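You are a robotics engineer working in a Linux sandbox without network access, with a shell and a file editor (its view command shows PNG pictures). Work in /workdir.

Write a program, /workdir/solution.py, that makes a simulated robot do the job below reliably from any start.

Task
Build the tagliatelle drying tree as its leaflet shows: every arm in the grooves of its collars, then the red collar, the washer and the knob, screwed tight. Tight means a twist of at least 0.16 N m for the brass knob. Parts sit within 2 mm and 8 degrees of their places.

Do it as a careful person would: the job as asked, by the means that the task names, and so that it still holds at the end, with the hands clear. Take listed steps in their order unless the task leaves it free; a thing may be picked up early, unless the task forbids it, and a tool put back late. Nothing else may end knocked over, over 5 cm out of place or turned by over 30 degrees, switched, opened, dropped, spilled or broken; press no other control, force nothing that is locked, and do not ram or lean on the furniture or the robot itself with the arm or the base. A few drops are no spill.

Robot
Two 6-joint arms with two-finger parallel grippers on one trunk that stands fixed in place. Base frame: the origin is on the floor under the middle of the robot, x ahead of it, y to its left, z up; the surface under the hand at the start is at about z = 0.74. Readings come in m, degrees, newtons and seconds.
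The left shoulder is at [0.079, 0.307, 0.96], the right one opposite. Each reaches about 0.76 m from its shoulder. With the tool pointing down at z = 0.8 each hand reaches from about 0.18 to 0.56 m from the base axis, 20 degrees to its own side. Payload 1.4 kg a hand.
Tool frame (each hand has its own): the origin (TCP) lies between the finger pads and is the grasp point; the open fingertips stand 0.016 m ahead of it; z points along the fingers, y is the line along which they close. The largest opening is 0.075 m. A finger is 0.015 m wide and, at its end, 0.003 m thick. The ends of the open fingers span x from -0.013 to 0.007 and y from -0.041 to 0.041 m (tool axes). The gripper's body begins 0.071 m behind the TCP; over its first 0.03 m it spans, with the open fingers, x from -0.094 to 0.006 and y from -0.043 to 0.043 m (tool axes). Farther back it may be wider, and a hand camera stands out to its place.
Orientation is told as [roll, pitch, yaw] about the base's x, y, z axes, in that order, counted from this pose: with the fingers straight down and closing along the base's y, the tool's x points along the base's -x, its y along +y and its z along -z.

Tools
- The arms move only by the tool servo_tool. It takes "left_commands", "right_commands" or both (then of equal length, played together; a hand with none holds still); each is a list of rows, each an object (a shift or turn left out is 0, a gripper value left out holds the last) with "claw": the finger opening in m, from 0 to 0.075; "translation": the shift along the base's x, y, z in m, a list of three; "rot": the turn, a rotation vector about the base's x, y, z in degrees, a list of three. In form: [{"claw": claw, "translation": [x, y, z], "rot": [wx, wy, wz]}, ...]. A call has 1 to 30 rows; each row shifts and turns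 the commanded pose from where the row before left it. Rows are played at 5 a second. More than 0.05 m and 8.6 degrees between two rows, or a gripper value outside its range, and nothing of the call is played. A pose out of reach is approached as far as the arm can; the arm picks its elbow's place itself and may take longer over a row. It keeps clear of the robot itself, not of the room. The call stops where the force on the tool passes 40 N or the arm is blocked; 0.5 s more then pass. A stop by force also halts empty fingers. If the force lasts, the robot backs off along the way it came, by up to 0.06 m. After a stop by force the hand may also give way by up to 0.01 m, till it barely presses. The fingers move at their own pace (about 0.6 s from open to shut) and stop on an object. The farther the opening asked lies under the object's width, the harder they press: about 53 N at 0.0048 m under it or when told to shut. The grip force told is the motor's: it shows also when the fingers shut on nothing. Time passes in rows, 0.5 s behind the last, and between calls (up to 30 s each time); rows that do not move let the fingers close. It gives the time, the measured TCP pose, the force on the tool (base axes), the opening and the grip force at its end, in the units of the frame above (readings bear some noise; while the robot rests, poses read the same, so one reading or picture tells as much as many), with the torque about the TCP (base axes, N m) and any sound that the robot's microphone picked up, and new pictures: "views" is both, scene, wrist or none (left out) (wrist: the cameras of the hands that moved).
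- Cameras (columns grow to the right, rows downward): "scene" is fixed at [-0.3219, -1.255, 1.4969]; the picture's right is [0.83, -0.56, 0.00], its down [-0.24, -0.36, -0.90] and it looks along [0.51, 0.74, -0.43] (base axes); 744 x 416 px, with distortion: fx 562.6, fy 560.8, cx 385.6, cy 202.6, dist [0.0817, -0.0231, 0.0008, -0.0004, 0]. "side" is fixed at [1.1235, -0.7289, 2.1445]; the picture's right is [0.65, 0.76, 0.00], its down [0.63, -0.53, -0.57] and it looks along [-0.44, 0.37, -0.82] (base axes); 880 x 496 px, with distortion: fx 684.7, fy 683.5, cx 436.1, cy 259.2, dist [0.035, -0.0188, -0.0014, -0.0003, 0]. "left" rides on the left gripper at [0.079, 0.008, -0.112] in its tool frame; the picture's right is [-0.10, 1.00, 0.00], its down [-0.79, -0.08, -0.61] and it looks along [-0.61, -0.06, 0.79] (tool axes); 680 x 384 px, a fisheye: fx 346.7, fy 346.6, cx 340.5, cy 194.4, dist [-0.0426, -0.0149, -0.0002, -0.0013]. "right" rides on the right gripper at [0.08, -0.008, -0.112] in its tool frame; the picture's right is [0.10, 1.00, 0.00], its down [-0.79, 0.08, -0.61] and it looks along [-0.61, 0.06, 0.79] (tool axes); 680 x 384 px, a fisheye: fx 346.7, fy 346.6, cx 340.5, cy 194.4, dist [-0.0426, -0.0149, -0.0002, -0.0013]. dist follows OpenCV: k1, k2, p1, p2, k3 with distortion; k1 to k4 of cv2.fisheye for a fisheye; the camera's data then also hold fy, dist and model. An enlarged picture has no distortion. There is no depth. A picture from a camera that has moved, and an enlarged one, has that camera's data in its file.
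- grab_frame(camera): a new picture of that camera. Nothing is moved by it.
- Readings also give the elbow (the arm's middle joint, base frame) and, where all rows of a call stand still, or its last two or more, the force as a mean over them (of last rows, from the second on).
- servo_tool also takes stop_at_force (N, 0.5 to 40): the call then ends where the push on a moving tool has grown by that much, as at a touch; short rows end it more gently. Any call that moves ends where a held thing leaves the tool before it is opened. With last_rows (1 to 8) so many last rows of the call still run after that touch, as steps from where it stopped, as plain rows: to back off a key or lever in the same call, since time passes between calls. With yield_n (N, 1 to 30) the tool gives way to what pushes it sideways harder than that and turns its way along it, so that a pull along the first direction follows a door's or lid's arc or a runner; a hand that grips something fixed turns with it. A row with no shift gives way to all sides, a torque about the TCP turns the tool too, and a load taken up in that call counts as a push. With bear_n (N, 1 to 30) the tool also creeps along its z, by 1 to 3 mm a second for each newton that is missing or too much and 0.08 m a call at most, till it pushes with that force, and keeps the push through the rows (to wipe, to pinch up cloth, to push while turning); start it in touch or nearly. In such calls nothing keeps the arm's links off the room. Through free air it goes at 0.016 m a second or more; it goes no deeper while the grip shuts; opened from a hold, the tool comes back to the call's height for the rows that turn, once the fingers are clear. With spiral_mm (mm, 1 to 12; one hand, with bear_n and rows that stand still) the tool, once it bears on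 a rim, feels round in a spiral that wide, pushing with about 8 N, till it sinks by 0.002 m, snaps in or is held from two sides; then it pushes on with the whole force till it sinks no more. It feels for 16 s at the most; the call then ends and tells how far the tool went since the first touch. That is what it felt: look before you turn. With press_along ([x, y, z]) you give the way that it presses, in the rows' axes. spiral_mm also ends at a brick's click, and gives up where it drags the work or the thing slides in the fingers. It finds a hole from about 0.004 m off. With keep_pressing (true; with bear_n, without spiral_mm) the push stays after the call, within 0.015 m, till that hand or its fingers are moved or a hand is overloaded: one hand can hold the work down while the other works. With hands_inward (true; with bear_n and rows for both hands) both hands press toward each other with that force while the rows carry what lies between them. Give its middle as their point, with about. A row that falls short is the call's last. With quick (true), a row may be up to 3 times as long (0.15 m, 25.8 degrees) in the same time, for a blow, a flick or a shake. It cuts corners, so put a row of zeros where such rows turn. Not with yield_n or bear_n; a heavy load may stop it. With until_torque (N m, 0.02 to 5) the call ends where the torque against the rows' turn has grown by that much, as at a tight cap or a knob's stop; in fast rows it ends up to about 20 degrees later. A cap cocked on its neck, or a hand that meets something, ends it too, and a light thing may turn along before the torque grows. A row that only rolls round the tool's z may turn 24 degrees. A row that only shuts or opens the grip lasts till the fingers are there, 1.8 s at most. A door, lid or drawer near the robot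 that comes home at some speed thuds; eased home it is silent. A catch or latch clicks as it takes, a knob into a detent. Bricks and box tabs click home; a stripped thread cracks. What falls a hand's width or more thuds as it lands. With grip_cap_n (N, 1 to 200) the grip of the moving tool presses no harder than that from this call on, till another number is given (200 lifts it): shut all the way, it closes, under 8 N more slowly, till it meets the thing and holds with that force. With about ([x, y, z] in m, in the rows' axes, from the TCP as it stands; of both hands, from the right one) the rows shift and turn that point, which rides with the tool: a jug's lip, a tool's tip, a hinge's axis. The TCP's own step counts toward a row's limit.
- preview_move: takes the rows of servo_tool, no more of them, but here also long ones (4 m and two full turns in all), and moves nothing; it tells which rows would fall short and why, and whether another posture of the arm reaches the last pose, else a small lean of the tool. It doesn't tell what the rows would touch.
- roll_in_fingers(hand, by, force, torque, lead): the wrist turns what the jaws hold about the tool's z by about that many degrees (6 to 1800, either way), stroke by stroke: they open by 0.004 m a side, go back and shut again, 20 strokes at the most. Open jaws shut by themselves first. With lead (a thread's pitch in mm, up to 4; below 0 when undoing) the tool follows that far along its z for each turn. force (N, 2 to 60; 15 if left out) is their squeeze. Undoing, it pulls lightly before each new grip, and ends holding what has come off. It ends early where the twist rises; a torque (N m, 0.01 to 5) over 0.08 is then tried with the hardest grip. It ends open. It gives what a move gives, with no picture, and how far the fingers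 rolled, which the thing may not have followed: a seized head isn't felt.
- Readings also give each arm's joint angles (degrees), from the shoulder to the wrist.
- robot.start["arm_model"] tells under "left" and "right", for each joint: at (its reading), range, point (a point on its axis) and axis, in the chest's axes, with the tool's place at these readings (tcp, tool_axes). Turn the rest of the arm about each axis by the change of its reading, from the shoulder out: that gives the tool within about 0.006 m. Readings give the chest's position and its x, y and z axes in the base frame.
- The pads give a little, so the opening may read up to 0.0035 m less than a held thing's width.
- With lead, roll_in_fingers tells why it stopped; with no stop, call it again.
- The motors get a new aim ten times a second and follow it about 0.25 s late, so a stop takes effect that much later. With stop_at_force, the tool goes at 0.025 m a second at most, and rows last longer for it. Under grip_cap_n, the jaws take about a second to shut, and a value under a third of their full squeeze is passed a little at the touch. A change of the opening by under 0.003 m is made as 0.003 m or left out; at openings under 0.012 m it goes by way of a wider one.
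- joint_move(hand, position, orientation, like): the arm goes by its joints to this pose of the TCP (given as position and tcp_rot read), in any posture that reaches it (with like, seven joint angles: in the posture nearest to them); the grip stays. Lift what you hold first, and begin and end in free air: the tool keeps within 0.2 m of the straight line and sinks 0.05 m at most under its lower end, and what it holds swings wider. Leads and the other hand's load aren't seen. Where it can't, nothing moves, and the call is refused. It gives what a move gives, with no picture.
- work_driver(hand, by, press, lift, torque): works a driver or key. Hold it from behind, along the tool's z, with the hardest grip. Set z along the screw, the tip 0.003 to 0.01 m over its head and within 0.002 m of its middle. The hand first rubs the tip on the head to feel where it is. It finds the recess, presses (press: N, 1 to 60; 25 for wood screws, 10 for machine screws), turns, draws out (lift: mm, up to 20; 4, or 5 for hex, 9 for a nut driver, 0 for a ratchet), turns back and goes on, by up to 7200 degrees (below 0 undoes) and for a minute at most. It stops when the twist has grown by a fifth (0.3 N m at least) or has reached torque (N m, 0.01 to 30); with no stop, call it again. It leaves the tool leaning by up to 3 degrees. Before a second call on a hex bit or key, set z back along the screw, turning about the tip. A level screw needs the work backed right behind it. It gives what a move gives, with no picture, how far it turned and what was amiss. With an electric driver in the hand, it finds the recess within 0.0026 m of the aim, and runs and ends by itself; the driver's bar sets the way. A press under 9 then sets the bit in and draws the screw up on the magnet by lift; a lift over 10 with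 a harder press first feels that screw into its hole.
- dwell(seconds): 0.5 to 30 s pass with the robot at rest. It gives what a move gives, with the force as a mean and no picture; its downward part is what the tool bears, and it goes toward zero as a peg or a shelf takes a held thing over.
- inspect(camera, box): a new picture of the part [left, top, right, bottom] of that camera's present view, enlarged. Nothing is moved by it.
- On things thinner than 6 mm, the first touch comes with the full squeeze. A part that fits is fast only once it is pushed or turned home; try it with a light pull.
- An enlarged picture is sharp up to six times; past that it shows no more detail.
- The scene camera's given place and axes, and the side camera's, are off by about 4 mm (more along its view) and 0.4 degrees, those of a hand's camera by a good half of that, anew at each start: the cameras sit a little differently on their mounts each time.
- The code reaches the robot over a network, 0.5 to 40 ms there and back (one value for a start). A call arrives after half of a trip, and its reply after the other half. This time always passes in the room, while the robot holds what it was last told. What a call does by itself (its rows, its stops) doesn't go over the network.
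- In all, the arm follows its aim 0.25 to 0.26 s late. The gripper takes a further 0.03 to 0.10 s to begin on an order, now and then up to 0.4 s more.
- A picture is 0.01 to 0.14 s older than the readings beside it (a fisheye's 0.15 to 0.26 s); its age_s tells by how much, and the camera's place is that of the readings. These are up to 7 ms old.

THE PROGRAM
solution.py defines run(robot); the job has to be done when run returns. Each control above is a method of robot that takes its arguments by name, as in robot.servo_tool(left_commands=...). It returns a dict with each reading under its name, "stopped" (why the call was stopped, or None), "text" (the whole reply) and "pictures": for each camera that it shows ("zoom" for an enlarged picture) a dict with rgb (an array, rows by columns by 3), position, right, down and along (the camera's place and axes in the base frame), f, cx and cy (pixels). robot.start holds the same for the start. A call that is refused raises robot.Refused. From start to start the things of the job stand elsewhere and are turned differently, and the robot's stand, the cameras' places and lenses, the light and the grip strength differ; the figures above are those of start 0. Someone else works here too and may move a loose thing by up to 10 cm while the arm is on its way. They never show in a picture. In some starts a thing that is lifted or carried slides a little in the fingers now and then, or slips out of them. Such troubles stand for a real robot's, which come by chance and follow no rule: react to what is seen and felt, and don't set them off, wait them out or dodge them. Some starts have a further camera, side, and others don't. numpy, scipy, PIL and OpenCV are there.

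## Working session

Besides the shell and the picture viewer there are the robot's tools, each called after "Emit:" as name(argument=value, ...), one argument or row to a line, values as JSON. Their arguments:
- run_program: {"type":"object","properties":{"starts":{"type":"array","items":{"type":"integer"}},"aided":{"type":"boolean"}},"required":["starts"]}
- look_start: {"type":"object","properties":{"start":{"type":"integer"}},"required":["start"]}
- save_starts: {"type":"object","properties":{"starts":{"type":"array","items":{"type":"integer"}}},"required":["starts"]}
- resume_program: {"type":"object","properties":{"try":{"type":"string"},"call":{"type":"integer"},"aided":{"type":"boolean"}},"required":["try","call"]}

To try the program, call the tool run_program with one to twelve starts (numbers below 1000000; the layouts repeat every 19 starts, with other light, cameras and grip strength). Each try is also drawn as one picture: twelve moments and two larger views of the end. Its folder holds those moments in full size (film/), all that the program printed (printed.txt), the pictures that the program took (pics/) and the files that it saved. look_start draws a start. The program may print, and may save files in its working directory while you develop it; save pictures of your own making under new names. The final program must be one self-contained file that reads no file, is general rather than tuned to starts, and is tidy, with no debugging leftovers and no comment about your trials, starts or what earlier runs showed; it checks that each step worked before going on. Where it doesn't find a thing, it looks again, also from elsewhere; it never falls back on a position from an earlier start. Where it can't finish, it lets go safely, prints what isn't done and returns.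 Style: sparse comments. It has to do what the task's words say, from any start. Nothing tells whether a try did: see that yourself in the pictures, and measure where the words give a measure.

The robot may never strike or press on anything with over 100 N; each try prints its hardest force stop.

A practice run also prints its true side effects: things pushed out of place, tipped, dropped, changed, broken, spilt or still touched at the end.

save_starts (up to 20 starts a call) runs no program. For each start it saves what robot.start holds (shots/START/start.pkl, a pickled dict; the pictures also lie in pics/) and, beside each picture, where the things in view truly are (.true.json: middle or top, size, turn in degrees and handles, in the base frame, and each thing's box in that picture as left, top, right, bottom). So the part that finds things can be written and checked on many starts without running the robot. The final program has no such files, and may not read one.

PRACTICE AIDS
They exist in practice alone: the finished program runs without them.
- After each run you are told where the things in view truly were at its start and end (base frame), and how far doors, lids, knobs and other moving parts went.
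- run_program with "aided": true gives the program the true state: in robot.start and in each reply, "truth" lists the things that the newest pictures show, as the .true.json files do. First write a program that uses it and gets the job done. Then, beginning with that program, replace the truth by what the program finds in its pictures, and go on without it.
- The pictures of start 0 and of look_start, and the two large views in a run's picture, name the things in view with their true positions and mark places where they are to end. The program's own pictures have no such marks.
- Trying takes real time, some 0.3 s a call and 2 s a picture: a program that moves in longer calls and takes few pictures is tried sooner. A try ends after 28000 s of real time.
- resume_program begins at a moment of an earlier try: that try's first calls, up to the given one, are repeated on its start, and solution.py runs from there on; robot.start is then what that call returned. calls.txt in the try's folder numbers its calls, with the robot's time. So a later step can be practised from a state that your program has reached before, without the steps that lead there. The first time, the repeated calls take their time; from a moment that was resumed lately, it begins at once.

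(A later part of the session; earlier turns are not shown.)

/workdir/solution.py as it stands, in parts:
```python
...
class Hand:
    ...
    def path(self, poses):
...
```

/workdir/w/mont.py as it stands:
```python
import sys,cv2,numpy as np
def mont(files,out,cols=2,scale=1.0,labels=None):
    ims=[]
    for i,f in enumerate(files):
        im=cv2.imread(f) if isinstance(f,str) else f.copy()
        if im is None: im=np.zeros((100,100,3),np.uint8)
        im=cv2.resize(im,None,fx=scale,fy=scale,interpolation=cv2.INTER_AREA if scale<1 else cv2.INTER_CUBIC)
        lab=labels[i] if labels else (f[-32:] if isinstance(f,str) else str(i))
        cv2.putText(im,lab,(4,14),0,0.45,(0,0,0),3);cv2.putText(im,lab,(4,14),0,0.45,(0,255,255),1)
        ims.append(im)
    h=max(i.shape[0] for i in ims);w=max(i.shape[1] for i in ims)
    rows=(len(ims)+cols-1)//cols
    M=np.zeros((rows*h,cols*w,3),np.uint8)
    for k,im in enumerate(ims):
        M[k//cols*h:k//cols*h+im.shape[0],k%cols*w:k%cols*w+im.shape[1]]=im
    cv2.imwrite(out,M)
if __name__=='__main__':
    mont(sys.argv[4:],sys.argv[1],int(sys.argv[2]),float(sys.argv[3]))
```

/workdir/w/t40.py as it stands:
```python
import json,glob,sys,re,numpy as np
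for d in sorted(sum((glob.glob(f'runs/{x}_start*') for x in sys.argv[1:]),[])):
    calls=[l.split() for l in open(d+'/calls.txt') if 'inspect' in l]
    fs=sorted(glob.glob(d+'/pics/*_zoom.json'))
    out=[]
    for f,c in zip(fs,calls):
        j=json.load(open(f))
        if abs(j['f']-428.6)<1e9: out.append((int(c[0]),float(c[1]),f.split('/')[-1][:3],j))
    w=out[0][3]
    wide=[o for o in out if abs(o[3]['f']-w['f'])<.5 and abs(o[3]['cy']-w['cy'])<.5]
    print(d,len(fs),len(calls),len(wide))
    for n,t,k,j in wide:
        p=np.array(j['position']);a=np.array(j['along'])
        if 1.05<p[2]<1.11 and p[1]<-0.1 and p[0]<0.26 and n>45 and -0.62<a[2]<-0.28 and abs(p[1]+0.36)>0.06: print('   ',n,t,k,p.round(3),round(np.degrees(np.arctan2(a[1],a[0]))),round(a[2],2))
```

View /workdir/w/r1.png

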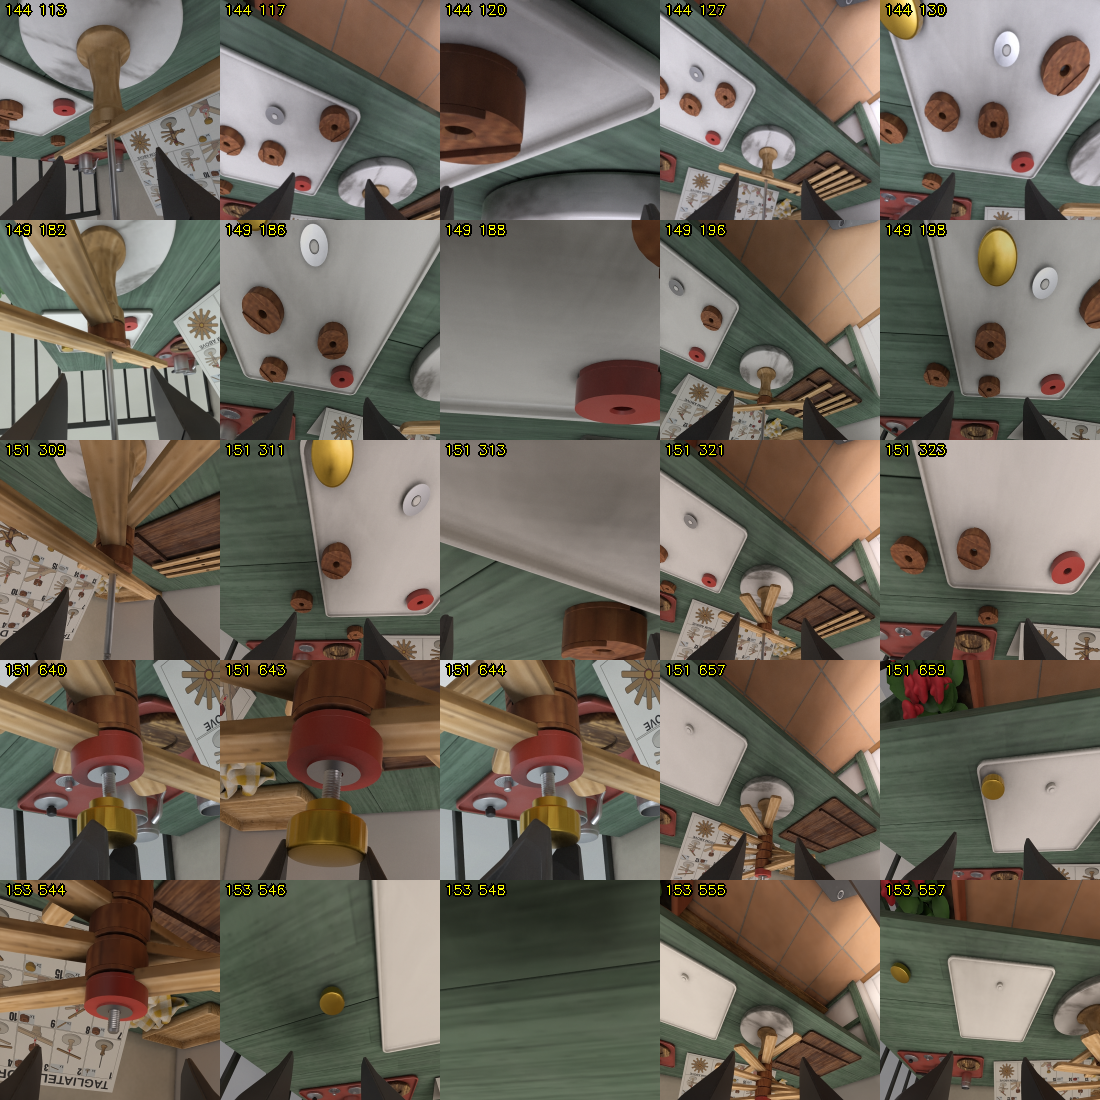

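View /workdir/w/r2.png

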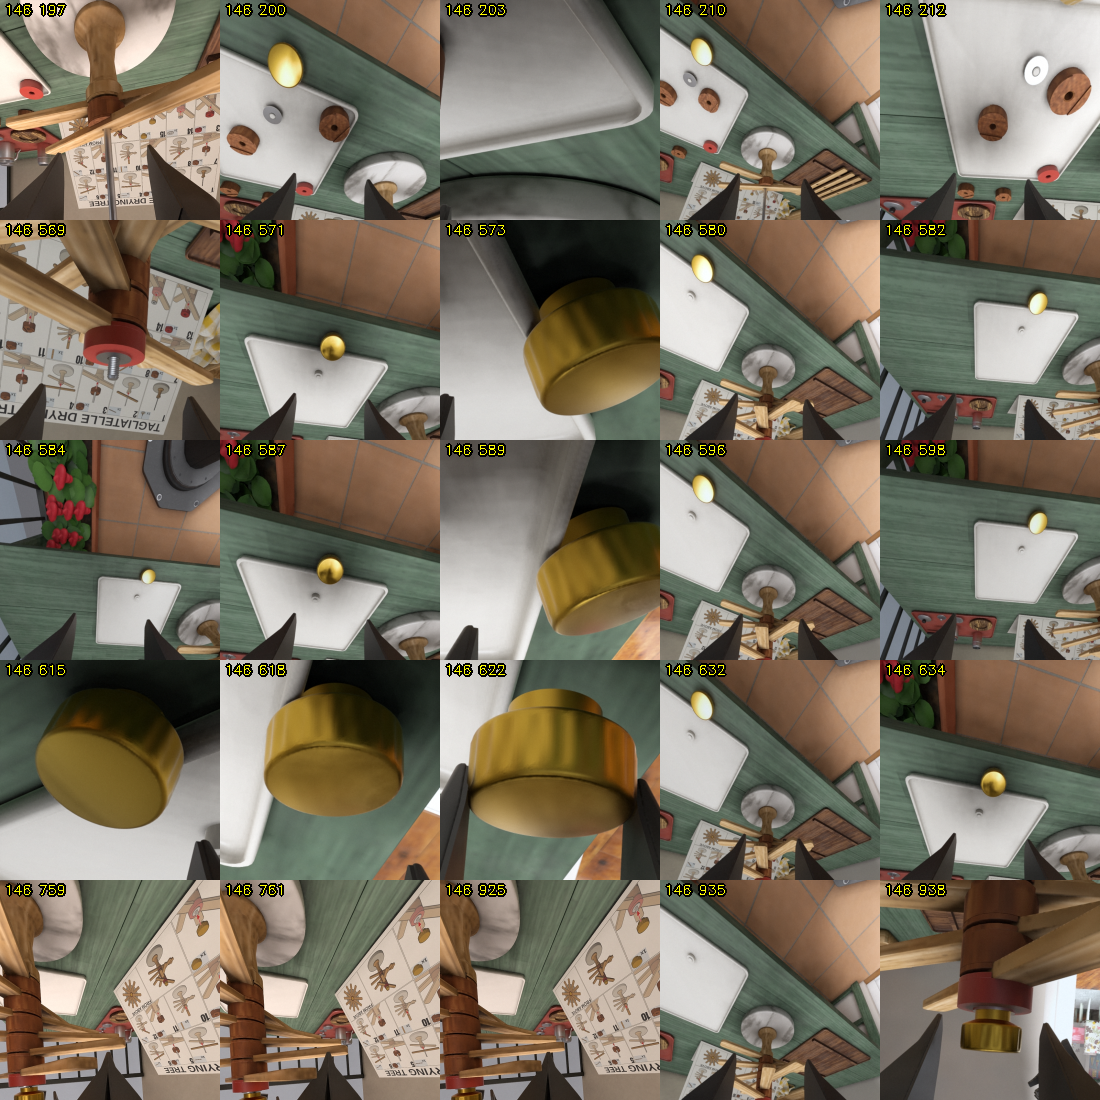

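Emit:
run_program(
  starts=[154,155,156,157,158,159,160,161,162,163,164,165],
)

```text
start 154: the program ran to its end; ended at 1662 s after 818 calls; force stops 0; side effects: none; picture: runs/049_start154/film.png
truly, at the start (base frame, m): marble tree foot middle [0.596, -0.029, 0.876], turned -75.0 degrees; drying arm middle [0.579, 0.362, 0.761], turned -1.0 degrees; drying arm middle [0.579, 0.314, 0.761], turned -1.0 degrees; drying arm middle [0.578, 0.266, 0.761], turned -1.0 degrees; drying arm middle [0.577, 0.218, 0.761], turned -1.0 degrees; drying arm middle [0.576, 0.17, 0.761], turned -1.0 degrees; drying arm middle [0.575, 0.122, 0.761], turned -1.0 degrees; grooved collar middle [0.746, -0.387, 0.751], turned -8.0 degrees; grooved collar middle [0.54, -0.477, 0.751], turned 14.0 degrees; grooved collar middle [0.511, -0.202, 0.756], turned 70.0 degrees; grooved collar middle [0.565, -0.285, 0.756], turned -15.0 degrees; grooved collar middle [0.565, -0.353, 0.756], turned -60.0 degrees; red top collar middle [0.637, -0.217, 0.752], turned -70.0 degrees; wide washer middle [0.493, -0.285, 0.755], turned -90.0 degrees; brass knob middle [0.433, -0.362, 0.754], turned 173.0 degrees; collar tray middle [0.565, -0.285, 0.748], turned -90.0 degrees
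truly, at the end (base frame, m): marble tree foot middle [0.512, -0.045, 0.876], turned -79.0 degrees; drying arm middle [0.513, -0.045, 0.981], turned 69.0 degrees; drying arm middle [0.513, -0.045, 0.957], turned 38.0 degrees; drying arm middle [0.513, -0.045, 0.933], turned 11.0 degrees; drying arm middle [0.513, -0.045, 0.909], turned -19.0 degrees; drying arm middle [0.513, -0.045, 0.886], turned -49.0 degrees; drying arm middle [0.512, -0.045, 0.862], turned -79.0 degrees; grooved collar middle [0.513, -0.045, 0.945], turned 25.0 degrees; grooved collar middle [0.512, -0.045, 0.898], turned 146.0 degrees; grooved collar middle [0.512, -0.045, 0.874], turned 116.0 degrees; grooved collar middle [0.513, -0.045, 0.969], turned 53.0 degrees; grooved collar middle [0.512, -0.045, 0.921], turned -4.0 degrees; red top collar middle [0.512, -0.045, 0.99], turned -112.0 degrees; wide washer middle [0.512, -0.045, 0.998], turned -69.0 degrees; brass knob middle [0.512, -0.045, 1.01], turned 12.0 degrees; collar tray middle [0.565, -0.285, 0.748], turned -90.0 degrees
The tree is built; its knob took a twist of 0.41 N m.

start 155: the program ran to its end; ended at 1742 s after 846 calls; force stops 0; side effects: none; picture: runs/049_start155/film.png
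truly, at the start (base frame, m): marble tree foot middle [0.567, -0.12, 0.876], turned 91.0 degrees; drying arm middle [0.477, 0.259, 0.761], turned 0.0 degrees; drying arm middle [0.477, 0.211, 0.761], turned 0.0 degrees; drying arm middle [0.476, 0.163, 0.761], turned 0.0 degrees; drying arm middle [0.476, 0.115, 0.761], turned 0.0 degrees; drying arm middle [0.476, 0.067, 0.761], turned 0.0 degrees; drying arm middle [0.475, 0.019, 0.761], turned 0.0 degrees; grooved collar middle [0.613, -0.419, 0.751], turned 158.0 degrees; grooved collar middle [0.542, -0.54, 0.751], turned 100.0 degrees; grooved collar middle [0.394, -0.311, 0.756], turned -94.0 degrees; grooved collar middle [0.45, -0.371, 0.756], turned -20.0 degrees; grooved collar middle [0.443, -0.439, 0.756], turned -65.0 degrees; red top collar middle [0.528, -0.31, 0.752], turned -75.0 degrees; wide washer middle [0.378, -0.364, 0.755], turned -95.0 degrees; brass knob middle [0.372, -0.426, 0.756], turned -95.0 degrees; collar tray middle [0.45, -0.371, 0.748], turned -95.0 degrees
truly, at the end (base frame, m): marble tree foot middle [0.45, -0.122, 0.876], turned 95.0 degrees; drying arm middle [0.45, -0.123, 0.958], turned 36.0 degrees; drying arm middle [0.451, -0.122, 0.982], turned 67.0 degrees; drying arm middle [0.451, -0.123, 0.934], turned 5.0 degrees; drying arm middle [0.45, -0.123, 0.862], turned -85.0 degrees; drying arm middle [0.45, -0.122, 0.91], turned -25.0 degrees; drying arm middle [0.45, -0.123, 0.886], turned -54.0 degrees; grooved collar middle [0.451, -0.122, 0.946], turned -160.0 degrees; grooved collar middle [0.451, -0.122, 0.97], turned -129.0 degrees; grooved collar middle [0.45, -0.122, 0.874], turned -70.0 degrees; grooved collar middle [0.45, -0.123, 0.898], turned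 -40.0 degrees; grooved collar middle [0.45, -0.123, 0.922], turned -10.0 degrees; red top collar middle [0.451, -0.122, 0.99], turned -113.0 degrees; wide washer middle [0.45, -0.123, 0.998], turned -61.0 degrees; brass knob middle [0.45, -0.122, 1.01], turned 52.0 degrees; collar tray middle [0.45, -0.371, 0.748], turned -95.0 degrees
The tree is built; its knob took a twist of 0.46 N m.

start 156: the program ran to its end; ended at 1617 s after 835 calls; force stops 0; side effects: none; picture: runs/049_start156/film.png
truly, at the start (base frame, m): marble tree foot middle [0.512, -0.004, 0.876], turned -178.0 degrees; drying arm middle [0.552, 0.421, 0.761], turned 1.0 degrees; drying arm middle [0.554, 0.373, 0.761], turned 1.0 degrees; drying arm middle [0.555, 0.325, 0.761], turned 1.0 degrees; drying arm middle [0.556, 0.278, 0.761], turned 1.0 degrees; drying arm middle [0.557, 0.23, 0.761], turned 1.0 degrees; drying arm middle [0.558, 0.182, 0.761], turned 1.0 degrees; grooved collar middle [0.692, -0.23, 0.751], turned 116.0 degrees; grooved collar middle [0.69, -0.358, 0.751], turned -165.0 degrees; grooved collar middle [0.572, -0.209, 0.756], turned 179.0 degrees; grooved collar middle [0.501, -0.265, 0.756], turned -10.0 degrees; grooved collar middle [0.507, -0.333, 0.756], turned -55.0 degrees; red top collar middle [0.416, -0.211, 0.752], turned 129.0 degrees; wide washer middle [0.429, -0.272, 0.755], turned -85.0 degrees; brass knob middle [0.407, -0.326, 0.756], turned 93.0 degrees; collar tray middle [0.501, -0.265, 0.748], turned -85.0 degrees
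truly, at the end (base frame, m): marble tree foot middle [0.498, -0.014, 0.876], turned -178.0 degrees; drying arm middle [0.498, -0.014, 0.981], turned -28.0 degrees; drying arm middle [0.498, -0.014, 0.957], turned -55.0 degrees; drying arm middle [0.498, -0.014, 0.933], turned -88.0 degrees; drying arm middle [0.499, -0.014, 0.91], turned 63.0 degrees; drying arm middle [0.498, -0.014, 0.886], turned 34.0 degrees; drying arm middle [0.498, -0.014, 0.862], turned 2.0 degrees; grooved collar middle [0.498, -0.013, 0.945], turned 108.0 degrees; grooved collar middle [0.498, -0.014, 0.969], turned -42.0 degrees; grooved collar middle [0.498, -0.014, 0.874], turned -163.0 degrees; grooved collar middle [0.498, -0.014, 0.921], turned 77.0 degrees; grooved collar middle [0.498, -0.014, 0.898], turned 48.0 degrees; red top collar middle [0.498, -0.014, 0.99], turned 151.0 degrees; wide washer middle [0.498, -0.014, 0.998], turned -62.0 degrees; brass knob middle [0.498, -0.014, 1.01], turned -146.0 degrees; collar tray middle [0.501, -0.267, 0.748], turned -85.0 degrees
The tree is built; its knob took a twist of 0.44 N m.

start 157: the program ran to its end; ended at 1636 s after 783 calls; force stops 0; side effects: none; picture: runs/049_start157/film.png
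truly, at the start (base frame, m): marble tree foot middle [0.586, 0.01, 0.876], turned -64.0 degrees; drying arm middle [0.533, 0.423, 0.761], turned 1.0 degrees; drying arm middle [0.534, 0.375, 0.761], turned 1.0 degrees; drying arm middle [0.535, 0.327, 0.761], turned 1.0 degrees; drying arm middle [0.535, 0.279, 0.761], turned 1.0 degrees; drying arm middle [0.536, 0.231, 0.761], turned 1.0 degrees; drying arm middle [0.537, 0.183, 0.761], turned 1.0 degrees; grooved collar middle [0.687, -0.223, 0.751], turned -176.0 degrees; grooved collar middle [0.682, -0.315, 0.751], turned -136.0 degrees; grooved collar middle [0.515, -0.167, 0.756], turned -110.0 degrees; grooved collar middle [0.515, -0.235, 0.756], turned -15.0 degrees; grooved collar middle [0.432, -0.185, 0.756], turned -176.0 degrees; red top collar middle [0.587, -0.167, 0.752], turned -70.0 degrees; wide washer middle [0.443, -0.235, 0.755], turned -90.0 degrees; brass knob middle [0.423, -0.279, 0.756], turned 170.0 degrees; drying arm tray middle [0.535, 0.303, 0.748], turned -89.0 degrees
truly, at the end (base frame, m): marble tree foot middle [0.498, -0.019, 0.876], turned -63.0 degrees; drying arm middle [0.498, -0.019, 0.982], turned 90.0 degrees; drying arm middle [0.498, -0.019, 0.934], turned 28.0 degrees; drying arm middle [0.499, -0.019, 0.958], turned 58.0 degrees; drying arm middle [0.498, -0.02, 0.91], turned -3.0 degrees; drying arm middle [0.498, -0.02, 0.886], turned -34.0 degrees; drying arm middle [0.498, -0.02, 0.862], turned -63.0 degrees; grooved collar middle [0.498, -0.019, 0.946], turned -137.0 degrees; grooved collar middle [0.498, -0.019, 0.97], turned -106.0 degrees; grooved collar middle [0.498, -0.019, 0.874], turned -48.0 degrees; grooved collar middle [0.498, -0.02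, 0.898], turned -18.0 degrees; grooved collar middle [0.498, -0.019, 0.922], turned -167.0 degrees; red top collar middle [0.498, -0.02, 0.99], turned -89.0 degrees; wide washer middle [0.498, -0.02, 0.998], turned -80.0 degrees; brass knob middle [0.498, -0.019, 1.01], turned -45.0 degrees; drying arm tray middle [0.535, 0.303, 0.748], turned -89.0 degrees
The tree is built; its knob took a twist of 0.61 N m.

start 158: the program ran to its end; ended at 1571 s after 795 calls; force stops 0; side effects: none; picture: runs/049_start158/film.png
truly, at the start (base frame, m): marble tree foot middle [0.607, 0.057, 0.876], turned -101.0 degrees; drying arm middle [0.546, 0.461, 0.761], turned 3.0 degrees; drying arm middle [0.549, 0.413, 0.761], turned 3.0 degrees; drying arm middle [0.551, 0.366, 0.761], turned 3.0 degrees; drying arm middle [0.554, 0.318, 0.761], turned 3.0 degrees; drying arm middle [0.556, 0.27, 0.761], turned 3.0 degrees; drying arm middle [0.559, 0.222, 0.761], turned 3.0 degrees; grooved collar middle [0.683, -0.176, 0.751], turned 85.0 degrees; grooved collar middle [0.71, -0.264, 0.751], turned 12.0 degrees; grooved collar middle [0.452, -0.132, 0.756], turned 113.0 degrees; grooved collar middle [0.51, -0.202, 0.756], turned -14.0 degrees; grooved collar middle [0.511, -0.27, 0.756], turned -59.0 degrees; red top collar middle [0.581, -0.172, 0.752], turned 137.0 degrees; wide washer middle [0.438, -0.203, 0.755], turned -89.0 degrees; brass knob middle [0.439, -0.265, 0.756], turned -89.0 degrees; drying arm tray middle [0.552, 0.342, 0.748], turned -87.0 degrees
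truly, at the end (base frame, m): marble tree foot middle [0.472, 0.016, 0.876], turned -96.0 degrees; drying arm middle [0.471, 0.015, 0.981], turned 54.0 degrees; drying arm middle [0.472, 0.016, 0.957], turned 22.0 degrees; drying arm middle [0.473, 0.016, 0.933], turned -7.0 degrees; drying arm middle [0.472, 0.015, 0.886], turned -65.0 degrees; drying arm middle [0.473, 0.015, 0.91], turned -36.0 degrees; drying arm middle [0.472, 0.015, 0.862], turned -95.0 degrees; grooved collar middle [0.471, 0.016, 0.969], turned 38.0 degrees; grooved collar middle [0.472, 0.016, 0.945], turned 8.0 degrees; grooved collar middle [0.472, 0.016, 0.874], turned 100.0 degrees; grooved collar middle [0.472, 0.016, 0.898], turned -50.0 degrees; grooved collar middle [0.471, 0.016, 0.921], turned -22.0 degrees; red top collar middle [0.471, 0.016, 0.99], turned 52.0 degrees; wide washer middle [0.471, 0.016, 0.998], turned -83.0 degrees; brass knob middle [0.472, 0.016, 1.01], turned 30.0 degrees; drying arm tray middle [0.553, 0.342, 0.748], turned -87.0 degrees
The tree is built; its knob took a twist of 0.39 N m.

start 159: the program ran to its end; ended at 1615 s after 799 calls; force stops 0; side effects: none; picture: runs/049_start159/film.png
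truly, at the start (base frame, m): marble tree foot middle [0.505, -0.078, 0.876], turned -95.0 degrees; drying arm middle [0.44, 0.32, 0.761], turned 0.0 degrees; drying arm middle [0.44, 0.272, 0.761], turned 0.0 degrees; drying arm middle [0.44, 0.224, 0.761], turned 0.0 degrees; drying arm middle [0.44, 0.176, 0.761], turned 0.0 degrees; drying arm middle [0.44, 0.128, 0.761], turned 0.0 degrees; drying arm middle [0.44, 0.08, 0.761], turned 0.0 degrees; grooved collar middle [0.419, -0.489, 0.751], turned 134.0 degrees; grooved collar middle [0.584, -0.439, 0.751], turned -112.0 degrees; grooved collar middle [0.396, -0.246, 0.756], turned -105.0 degrees; grooved collar middle [0.329, -0.386, 0.756], turned 132.0 degrees; grooved collar middle [0.408, -0.382, 0.756], turned -55.0 degrees; red top collar middle [0.468, -0.24, 0.752], turned -65.0 degrees; wide washer middle [0.33, -0.321, 0.755], turned -85.0 degrees; brass knob middle [0.309, -0.244, 0.756], turned 126.0 degrees; drying arm tray middle [0.44, 0.2, 0.748], turned -90.0 degrees
truly, at the end (base frame, m): marble tree foot middle [0.505, -0.078, 0.876], turned -95.0 degrees; drying arm middle [0.506, -0.079, 0.981], turned 54.0 degrees; drying arm middle [0.506, -0.078, 0.957], turned 23.0 degrees; drying arm middle [0.506, -0.078, 0.933], turned -6.0 degrees; drying arm middle [0.506, -0.078, 0.909], turned -34.0 degrees; drying arm middle [0.505, -0.079, 0.862], turned -95.0 degrees; drying arm middle [0.506, -0.079, 0.886], turned -65.0 degrees; grooved collar middle [0.506, -0.078, 0.945], turned -171.0 degrees; grooved collar middle [0.506, -0.078, 0.969], turned -142.0 degrees; grooved collar middle [0.505, -0.078, 0.874], turned -80.0 degrees; grooved collar middle [0.505, -0.078, 0.898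], turned 130.0 degrees; grooved collar middle [0.505, -0.079, 0.921], turned -19.0 degrees; red top collar middle [0.505, -0.079, 0.99], turned -127.0 degrees; wide washer middle [0.505, -0.079, 0.998], turned -31.0 degrees; brass knob middle [0.505, -0.078, 1.01], turned -74.0 degrees; collar tray middle [0.402, -0.314, 0.748], turned -85.0 degrees
The tree is built; its knob took a twist of 0.30 N m.

start 160: the program ran to its end; ended at 1685 s after 842 calls; force stops 0; side effects: none; picture: runs/049_start160/film.png
truly, at the start (base frame, m): marble tree foot middle [0.469, -0.033, 0.876], turned -112.0 degrees; drying arm middle [0.484, 0.375, 0.761], turned 1.0 degrees; drying arm middle [0.484, 0.327, 0.761], turned 1.0 degrees; drying arm middle [0.485, 0.279, 0.761], turned 1.0 degrees; drying arm middle [0.486, 0.231, 0.761], turned 1.0 degrees; drying arm middle [0.486, 0.183, 0.761], turned 1.0 degrees; drying arm middle [0.487, 0.135, 0.761], turned 1.0 degrees; grooved collar middle [0.656, -0.273, 0.751], turned -84.0 degrees; grooved collar middle [0.628, -0.444, 0.751], turned -74.0 degrees; grooved collar middle [0.412, -0.207, 0.756], turned -97.0 degrees; grooved collar middle [0.465, -0.285, 0.756], turned -15.0 degrees; grooved collar middle [0.465, -0.353, 0.756], turned -60.0 degrees; red top collar middle [0.537, -0.217, 0.752], turned -70.0 degrees; wide washer middle [0.393, -0.285, 0.755], turned -90.0 degrees; brass knob middle [0.393, -0.347, 0.756], turned -90.0 degrees; drying arm tray middle [0.485, 0.255, 0.748], turned -89.0 degrees
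truly, at the end (base frame, m): marble tree foot middle [0.469, -0.033, 0.876], turned -112.0 degrees; drying arm middle [0.469, -0.032, 0.957], turned 4.0 degrees; drying arm middle [0.469, -0.033, 0.933], turned -25.0 degrees; drying arm middle [0.47, -0.033, 0.909], turned -53.0 degrees; drying arm middle [0.469, -0.032, 0.886], turned -83.0 degrees; drying arm middle [0.469, -0.033, 0.981], turned 36.0 degrees; drying arm middle [0.469, -0.033, 0.862], turned -112.0 degrees; grooved collar middle [0.469, -0.033, 0.969], turned 20.0 degrees; grooved collar middle [0.469, -0.033, 0.945], turned -11.0 degrees; grooved collar middle [0.47, -0.033, 0.874], turned -97.0 degrees; grooved collar middle [0.469, -0.032, 0.898], turned -67.0 degrees; grooved collar middle [0.469, -0.033, 0.921], turned -39.0 degrees; red top collar middle [0.469, -0.033, 0.99], turned -146.0 degrees; wide washer middle [0.469, -0.032, 0.998], turned -71.0 degrees; brass knob middle [0.469, -0.033, 1.01], turned 44.0 degrees; collar tray middle [0.465, -0.285, 0.748], turned -90.0 degrees
The tree is built; its knob took a twist of 0.34 N m.

start 161: the program ran to its end; ended at 1579 s after 805 calls; force stops 0; side effects: none; picture: runs/049_start161/film.png
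truly, at the start (base frame, m): marble tree foot middle [0.494, -0.072, 0.876], turned 15.0 degrees; drying arm middle [0.54, 0.32, 0.761], turned 0.0 degrees; drying arm middle [0.54, 0.272, 0.761], turned 0.0 degrees; drying arm middle [0.54, 0.224, 0.761], turned 0.0 degrees; drying arm middle [0.54, 0.176, 0.761], turned 0.0 degrees; drying arm middle [0.54, 0.128, 0.761], turned 0.0 degrees; drying arm middle [0.54, 0.08, 0.761], turned 0.0 degrees; grooved collar middle [0.69, -0.343, 0.751], turned 91.0 degrees; grooved collar middle [0.696, -0.479, 0.751], turned -143.0 degrees; grooved collar middle [0.514, -0.263, 0.756], turned -110.0 degrees; grooved collar middle [0.514, -0.331, 0.756], turned -15.0 degrees; grooved collar middle [0.515, -0.399, 0.756], turned -60.0 degrees; red top collar middle [0.603, -0.298, 0.752], turned 151.0 degrees; wide washer middle [0.442, -0.332, 0.755], turned -90.0 degrees; brass knob middle [0.413, -0.273, 0.756], turned 25.0 degrees; collar tray middle [0.514, -0.331, 0.748], turned -90.0 degrees
truly, at the end (base frame, m): marble tree foot middle [0.494, -0.072, 0.876], turned 15.0 degrees; drying arm middle [0.494, -0.072, 0.981], turned -12.0 degrees; drying arm middle [0.494, -0.072, 0.958], turned -42.0 degrees; drying arm middle [0.494, -0.072, 0.934], turned -75.0 degrees; drying arm middle [0.494, -0.071, 0.91], turned 74.0 degrees; drying arm middle [0.494, -0.072, 0.886], turned 44.0 degrees; drying arm middle [0.494, -0.072, 0.862], turned 14.0 degrees; grooved collar middle [0.494, -0.072, 0.946], turned 122.0 degrees; grooved collar middle [0.494, -0.072, 0.97], turned -27.0 degrees; grooved collar middle [0.494, -0.072, 0.874], turned -150.0 degrees; grooved collar middle [0.494, -0.072, 0.898], turned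 59.0 degrees; grooved collar middle [0.494, -0.071, 0.922], turned -90.0 degrees; red top collar middle [0.494, -0.072, 0.99], turned 167.0 degrees; wide washer middle [0.494, -0.072, 0.998], turned -55.0 degrees; brass knob middle [0.494, -0.072, 1.01], turned 171.0 degrees; collar tray middle [0.514, -0.331, 0.748], turned -90.0 degrees
The tree is built; its knob took a twist of 0.52 N m.

start 162: the program ran to its end; ended at 1578 s after 778 calls; force stops 0; side effects: none; picture: runs/049_start162/film.png
truly, at the start (base frame, m): marble tree foot middle [0.48, -0.012, 0.876], turned -96.0 degrees; drying arm middle [0.469, 0.373, 0.761], turned -1.0 degrees; drying arm middle [0.468, 0.325, 0.761], turned -1.0 degrees; drying arm middle [0.467, 0.277, 0.761], turned -1.0 degrees; drying arm middle [0.466, 0.229, 0.761], turned -1.0 degrees; drying arm middle [0.465, 0.181, 0.761], turned -1.0 degrees; drying arm middle [0.464, 0.133, 0.761], turned -1.0 degrees; grooved collar middle [0.618, -0.327, 0.751], turned -9.0 degrees; grooved collar middle [0.526, -0.366, 0.756], turned -42.0 degrees; grooved collar middle [0.459, -0.228, 0.756], turned -112.0 degrees; grooved collar middle [0.457, -0.295, 0.756], turned -17.0 degrees; grooved collar middle [0.454, -0.363, 0.756], turned -62.0 degrees; red top collar middle [0.535, -0.214, 0.752], turned 45.0 degrees; wide washer middle [0.385, -0.293, 0.755], turned -92.0 degrees; brass knob middle [0.388, -0.234, 0.756], turned 97.0 degrees; drying arm tray middle [0.467, 0.253, 0.748], turned -91.0 degrees
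truly, at the end (base frame, m): marble tree foot middle [0.48, -0.012, 0.876], turned -96.0 degrees; drying arm middle [0.48, -0.011, 0.981], turned 49.0 degrees; drying arm middle [0.48, -0.011, 0.957], turned 22.0 degrees; drying arm middle [0.481, -0.011, 0.933], turned -9.0 degrees; drying arm middle [0.48, -0.012, 0.862], turned -97.0 degrees; drying arm middle [0.481, -0.012, 0.886], turned -67.0 degrees; drying arm middle [0.481, -0.012, 0.909], turned -38.0 degrees; grooved collar middle [0.48, -0.011, 0.945], turned 6.0 degrees; grooved collar middle [0.48, -0.011, 0.969], turned 35.0 degrees; grooved collar middle [0.48, -0.011, 0.874], turned -83.0 degrees; grooved collar middle [0.48, -0.012, 0.898], turned -53.0 degrees; grooved collar middle [0.48, -0.011, 0.921], turned -24.0 degrees; red top collar middle [0.48, -0.011, 0.99], turned 47.0 degrees; wide washer middle [0.48, -0.011, 0.998], turned -72.0 degrees; brass knob middle [0.48, -0.012, 1.01], turned -126.0 degrees; collar tray middle [0.457, -0.296, 0.748], turned -92.0 degrees
The tree is built; its knob took a twist of 0.43 N m.

start 163: the program ran to its end; ended at 1612 s after 789 calls; force stops 0; side effects: none; picture: runs/049_start163/film.png
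truly, at the start (base frame, m): marble tree foot middle [0.601, -0.052, 0.876], turned -81.0 degrees; drying arm middle [0.551, 0.372, 0.761], turned 0.0 degrees; drying arm middle [0.551, 0.324, 0.761], turned 0.0 degrees; drying arm middle [0.551, 0.276, 0.761], turned 0.0 degrees; drying arm middle [0.552, 0.228, 0.761], turned 0.0 degrees; drying arm middle [0.552, 0.18, 0.761], turned 0.0 degrees; drying arm middle [0.552, 0.132, 0.761], turned 0.0 degrees; grooved collar middle [0.544, -0.435, 0.751], turned -166.0 degrees; grooved collar middle [0.677, -0.397, 0.751], turned 38.0 degrees; grooved collar middle [0.408, -0.201, 0.756], turned 136.0 degrees; grooved collar middle [0.501, -0.28, 0.756], turned -15.0 degrees; grooved collar middle [0.501, -0.348, 0.756], turned -60.0 degrees; red top collar middle [0.573, -0.212, 0.752], turned -70.0 degrees; wide washer middle [0.429, -0.28, 0.755], turned -90.0 degrees; brass knob middle [0.418, -0.372, 0.756], turned 151.0 degrees; collar tray middle [0.501, -0.28, 0.748], turned -90.0 degrees
truly, at the end (base frame, m): marble tree foot middle [0.518, -0.059, 0.876], turned -87.0 degrees; drying arm middle [0.519, -0.059, 0.981], turned 62.0 degrees; drying arm middle [0.519, -0.058, 0.958], turned 32.0 degrees; drying arm middle [0.519, -0.059, 0.934], turned 2.0 degrees; drying arm middle [0.519, -0.059, 0.886], turned -57.0 degrees; drying arm middle [0.519, -0.059, 0.91], turned -27.0 degrees; drying arm middle [0.518, -0.059, 0.862], turned -87.0 degrees; grooved collar middle [0.518, -0.059, 0.946], turned -164.0 degrees; grooved collar middle [0.519, -0.059, 0.97], turned 46.0 degrees; grooved collar middle [0.518, -0.058, 0.874], turned 108.0 degrees; grooved collar middle [0.518, -0.059, 0.898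], turned -42.0 degrees; grooved collar middle [0.518, -0.059, 0.922], turned -12.0 degrees; red top collar middle [0.518, -0.059, 0.99], turned -119.0 degrees; wide washer middle [0.518, -0.059, 0.998], turned -70.0 degrees; brass knob middle [0.518, -0.059, 1.01], turned 32.0 degrees; collar tray middle [0.501, -0.28, 0.748], turned -90.0 degrees
The tree is built; its knob took a twist of 0.41 N m.

start 164: the program ran to its end; ended at 1836 s after 906 calls; force stops 0; side effects: none; picture: runs/049_start164/film.png
truly, at the start (base frame, m): marble tree foot middle [0.489, -0.09, 0.876], turned -152.0 degrees; drying arm middle [0.54, 0.32, 0.761], turned 0.0 degrees; drying arm middle [0.54, 0.272, 0.761], turned 0.0 degrees; drying arm middle [0.54, 0.224, 0.761], turned 0.0 degrees; drying arm middle [0.54, 0.176, 0.761], turned 0.0 degrees; drying arm middle [0.54, 0.128, 0.761], turned 0.0 degrees; drying arm middle [0.54, 0.08, 0.761], turned 0.0 degrees; grooved collar middle [0.631, -0.471, 0.751], turned 55.0 degrees; grooved collar middle [0.699, -0.413, 0.751], turned -98.0 degrees; grooved collar middle [0.515, -0.267, 0.756], turned -110.0 degrees; grooved collar middle [0.51, -0.415, 0.756], turned 138.0 degrees; grooved collar middle [0.429, -0.276, 0.756], turned -8.0 degrees; red top collar middle [0.587, -0.267, 0.752], turned -70.0 degrees; wide washer middle [0.443, -0.335, 0.755], turned -90.0 degrees; brass knob middle [0.413, -0.4, 0.756], turned -90.0 degrees; collar tray middle [0.515, -0.335, 0.748], turned -90.0 degrees
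truly, at the end (base frame, m): marble tree foot middle [0.489, -0.09, 0.876], turned -152.0 degrees; drying arm middle [0.49, -0.09, 0.957], turned -28.0 degrees; drying arm middle [0.489, -0.09, 0.933], turned -61.0 degrees; drying arm middle [0.489, -0.09, 0.909], turned -92.0 degrees; drying arm middle [0.49, -0.089, 0.886], turned 58.0 degrees; drying arm middle [0.489, -0.09, 0.981], turned 0.0 degrees; drying arm middle [0.489, -0.09, 0.862], turned 28.0 degrees; grooved collar middle [0.489, -0.09, 0.945], turned 135.0 degrees; grooved collar middle [0.489, -0.09, 0.969], turned -14.0 degrees; grooved collar middle [0.489, -0.089, 0.874], turned -137.0 degrees; grooved collar middle [0.489, -0.09, 0.921], turned 103.0 degrees; grooved collar middle [0.489, -0.09, 0.898], turned 73.0 degrees; red top collar middle [0.489, -0.09, 0.99], turned -180.0 degrees; wide washer middle [0.489, -0.09, 0.998], turned -57.0 degrees; brass knob middle [0.489, -0.09, 1.01], turned 77.0 degrees; collar tray middle [0.515, -0.336, 0.748], turned -90.0 degrees
The tree is built; its knob took a twist of 0.48 N m.

start 165: the program ran to its end; ended at 1756 s after 862 calls; force stops 0; side effects: none; picture: runs/049_start165/film.png
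truly, at the start (base frame, m): marble tree foot middle [0.55, -0.03, 0.876], turned -87.0 degrees; drying arm middle [0.537, 0.369, 0.761], turned 2.0 degrees; drying arm middle [0.538, 0.321, 0.761], turned 2.0 degrees; drying arm middle [0.539, 0.273, 0.761], turned 2.0 degrees; drying arm middle [0.541, 0.225, 0.761], turned 2.0 degrees; drying arm middle [0.542, 0.177, 0.761], turned 2.0 degrees; drying arm middle [0.544, 0.129, 0.761], turned 2.0 degrees; grooved collar middle [0.692, -0.384, 0.751], turned 103.0 degrees; grooved collar middle [0.704, -0.286, 0.751], turned -16.0 degrees; grooved collar middle [0.423, -0.202, 0.756], turned -35.0 degrees; grooved collar middle [0.5, -0.223, 0.756], turned -58.0 degrees; grooved collar middle [0.504, -0.327, 0.756], turned -113.0 degrees; red top collar middle [0.609, -0.205, 0.752], turned 40.0 degrees; wide washer middle [0.443, -0.285, 0.755], turned -90.0 degrees; brass knob middle [0.383, -0.272, 0.753], turned -23.0 degrees; drying arm tray middle [0.54, 0.249, 0.748], turned -88.0 degrees
truly, at the end (base frame, m): marble tree foot middle [0.515, -0.047, 0.876], turned -87.0 degrees; drying arm middle [0.515, -0.048, 0.981], turned 63.0 degrees; drying arm middle [0.515, -0.048, 0.957], turned 30.0 degrees; drying arm middle [0.515, -0.048, 0.909], turned -30.0 degrees; drying arm middle [0.515, -0.047, 0.933], turned -3.0 degrees; drying arm middle [0.515, -0.048, 0.886], turned -58.0 degrees; drying arm middle [0.515, -0.047, 0.862], turned -87.0 degrees; grooved collar middle [0.515, -0.048, 0.969], turned -134.0 degrees; grooved collar middle [0.515, -0.047, 0.945], turned 14.0 degrees; grooved collar middle [0.515, -0.048, 0.898], turned -44.0 degrees; grooved collar middle [0.515, -0.048, 0.874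], turned -72.0 degrees; grooved collar middle [0.515, -0.047, 0.921], turned -17.0 degrees; red top collar middle [0.515, -0.047, 0.99], turned 61.0 degrees; wide washer middle [0.515, -0.047, 0.998], turned -68.0 degrees; brass knob middle [0.515, -0.047, 1.01], turned 72.0 degrees; collar tray middle [0.517, -0.285, 0.748], turned -90.0 degrees
The tree is built; its knob took a twist of 0.29 N m.
```

```bash
cd /workdir; md5sum solution.py w/final_2.py; python3 w/t40.py 049 | tee w/t40.out; python3 - <<'E'
import sys,glob,json
sys.path.insert(0,'w')
from mont import mont
import cv2
items=[]
for l in open('w/t40.out'):
    if l.startswith('runs'): d=l.split()[0]
    else:
        n,t,k=l.split()[:3]
        if int(n)>58: items.append((d,k))
print(items)
def go(name,items):
    ims=[];labs=[]
    for d,k in items:
        fs=sorted(glob.glob(f'{d}/pics/*_zoom.png'))
        i=[f.split('/')[-1][:3] for f in fs].index(k)
        for f in fs[i-3:i+3]:
            im=cv2.imread(f);s=min(260/im.shape[1],200/im.shape[0]);ims.append(cv2.resize(im,None,fx=s,fy=s,interpolation=cv2.INTER_AREA));labs.append(d[-3:]+' '+f.split('/')[-1][:3])
    if ims: mont(ims,name,6,1.0,labs)
h=(len(items)+1)//2
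go('w/r1.png',items[:h]);go('w/r2.png',items[h:])
E
```

```text
8ab2b8e3f5513ab0804dad1d03c067e4  solution.py
8ab2b8e3f5513ab0804dad1d03c067e4  w/final_2.py
runs/049_start154 214 214 47
    54 106.2 068 [ 0.229 -0.221  1.078] 34 -0.52
runs/049_start155 251 251 44
    55 110.7 069 [ 0.103 -0.122  1.084] 4 -0.44
    375 804.8 420 [ 0.102 -0.123  1.086] 4 -0.43
runs/049_start156 239 239 44
    52 101.5 065 [ 0.216 -0.21   1.075] 38 -0.45
runs/049_start157 217 217 46
    54 108.6 068 [ 0.213 -0.208  1.08 ] 39 -0.36
    457 1018.4 508 [ 0.212 -0.208  1.08 ] 39 -0.35
runs/049_start158 218 218 41
    56 113.5 071 [ 0.208 -0.194  1.076] 43 -0.43
runs/049_start159 203 203 40
runs/049_start160 243 243 50
    128 291.1 157 [ 0.188 -0.226  1.078] 39 -0.4
    205 464.6 242 [ 0.189 -0.227  1.078] 39 -0.4
    304 649.4 347 [ 0.188 -0.227  1.078] 39 -0.4
    388 811.4 435 [ 0.188 -0.226  1.077] 39 -0.4
    454 956.1 504 [ 0.189 -0.227  1.078] 39 -0.4
runs/049_start161 218 218 41
runs/049_start162 207 207 42
    139 301.2 169 [ 0.21  -0.215  1.078] 39 -0.49
runs/049_start163 222 222 44
    54 106.7 067 [ 0.224 -0.224  1.077] 34 -0.43
    385 824.6 431 [ 0.223 -0.225  1.08 ] 34 -0.41
runs/049_start164 227 227 52
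    142 307.1 172 [ 0.189 -0.244  1.081] 29 -0.46
    230 526.6 270 [ 0.189 -0.244  1.08 ] 29 -0.46
    308 702.1 353 [ 0.188 -0.244  1.08 ] 29 -0.45
    381 855.3 430 [ 0.187 -0.244  1.08 ] 29 -0.46
    451 1010.2 503 [ 0.189 -0.244  1.08 ] 29 -0.46
runs/049_start165 249 249 58
    53 104.0 067 [ 0.217 -0.216  1.077] 32 -0.41
    547 1181.5 601 [ 0.217 -0.217  1.078] 33 -0.39
    564 1221.5 619 [ 0.22  -0.216  1.078] 33 -0.39
    579 1251.6 634 [ 0.219 -0.216  1.079] 33 -0.39
    587 1267.6 643 [ 0.245 -0.284  1.088] 27 -0.31
[('runs/049_start155', '420'), ('runs/049_start157', '508'), ('runs/049_start160', '157'), ('runs/049_start160', '242'), ('runs/049_start160', '347'), ('runs/049_start160', '435'), ('runs/049_start160', '504'), ('runs/049_start162', '169'), ('runs/049_start163', '431'), ('runs/049_start164', '172'), ('runs/049_start164', '270'), ('runs/049_start164', '353'), ('runs/049_start164', '430'), ('runs/049_start164', '503'), ('runs/049_start165', '601'), ('runs/049_start165', '619'), ('runs/049_start165', '634'), ('runs/049_start165', '643')]
```

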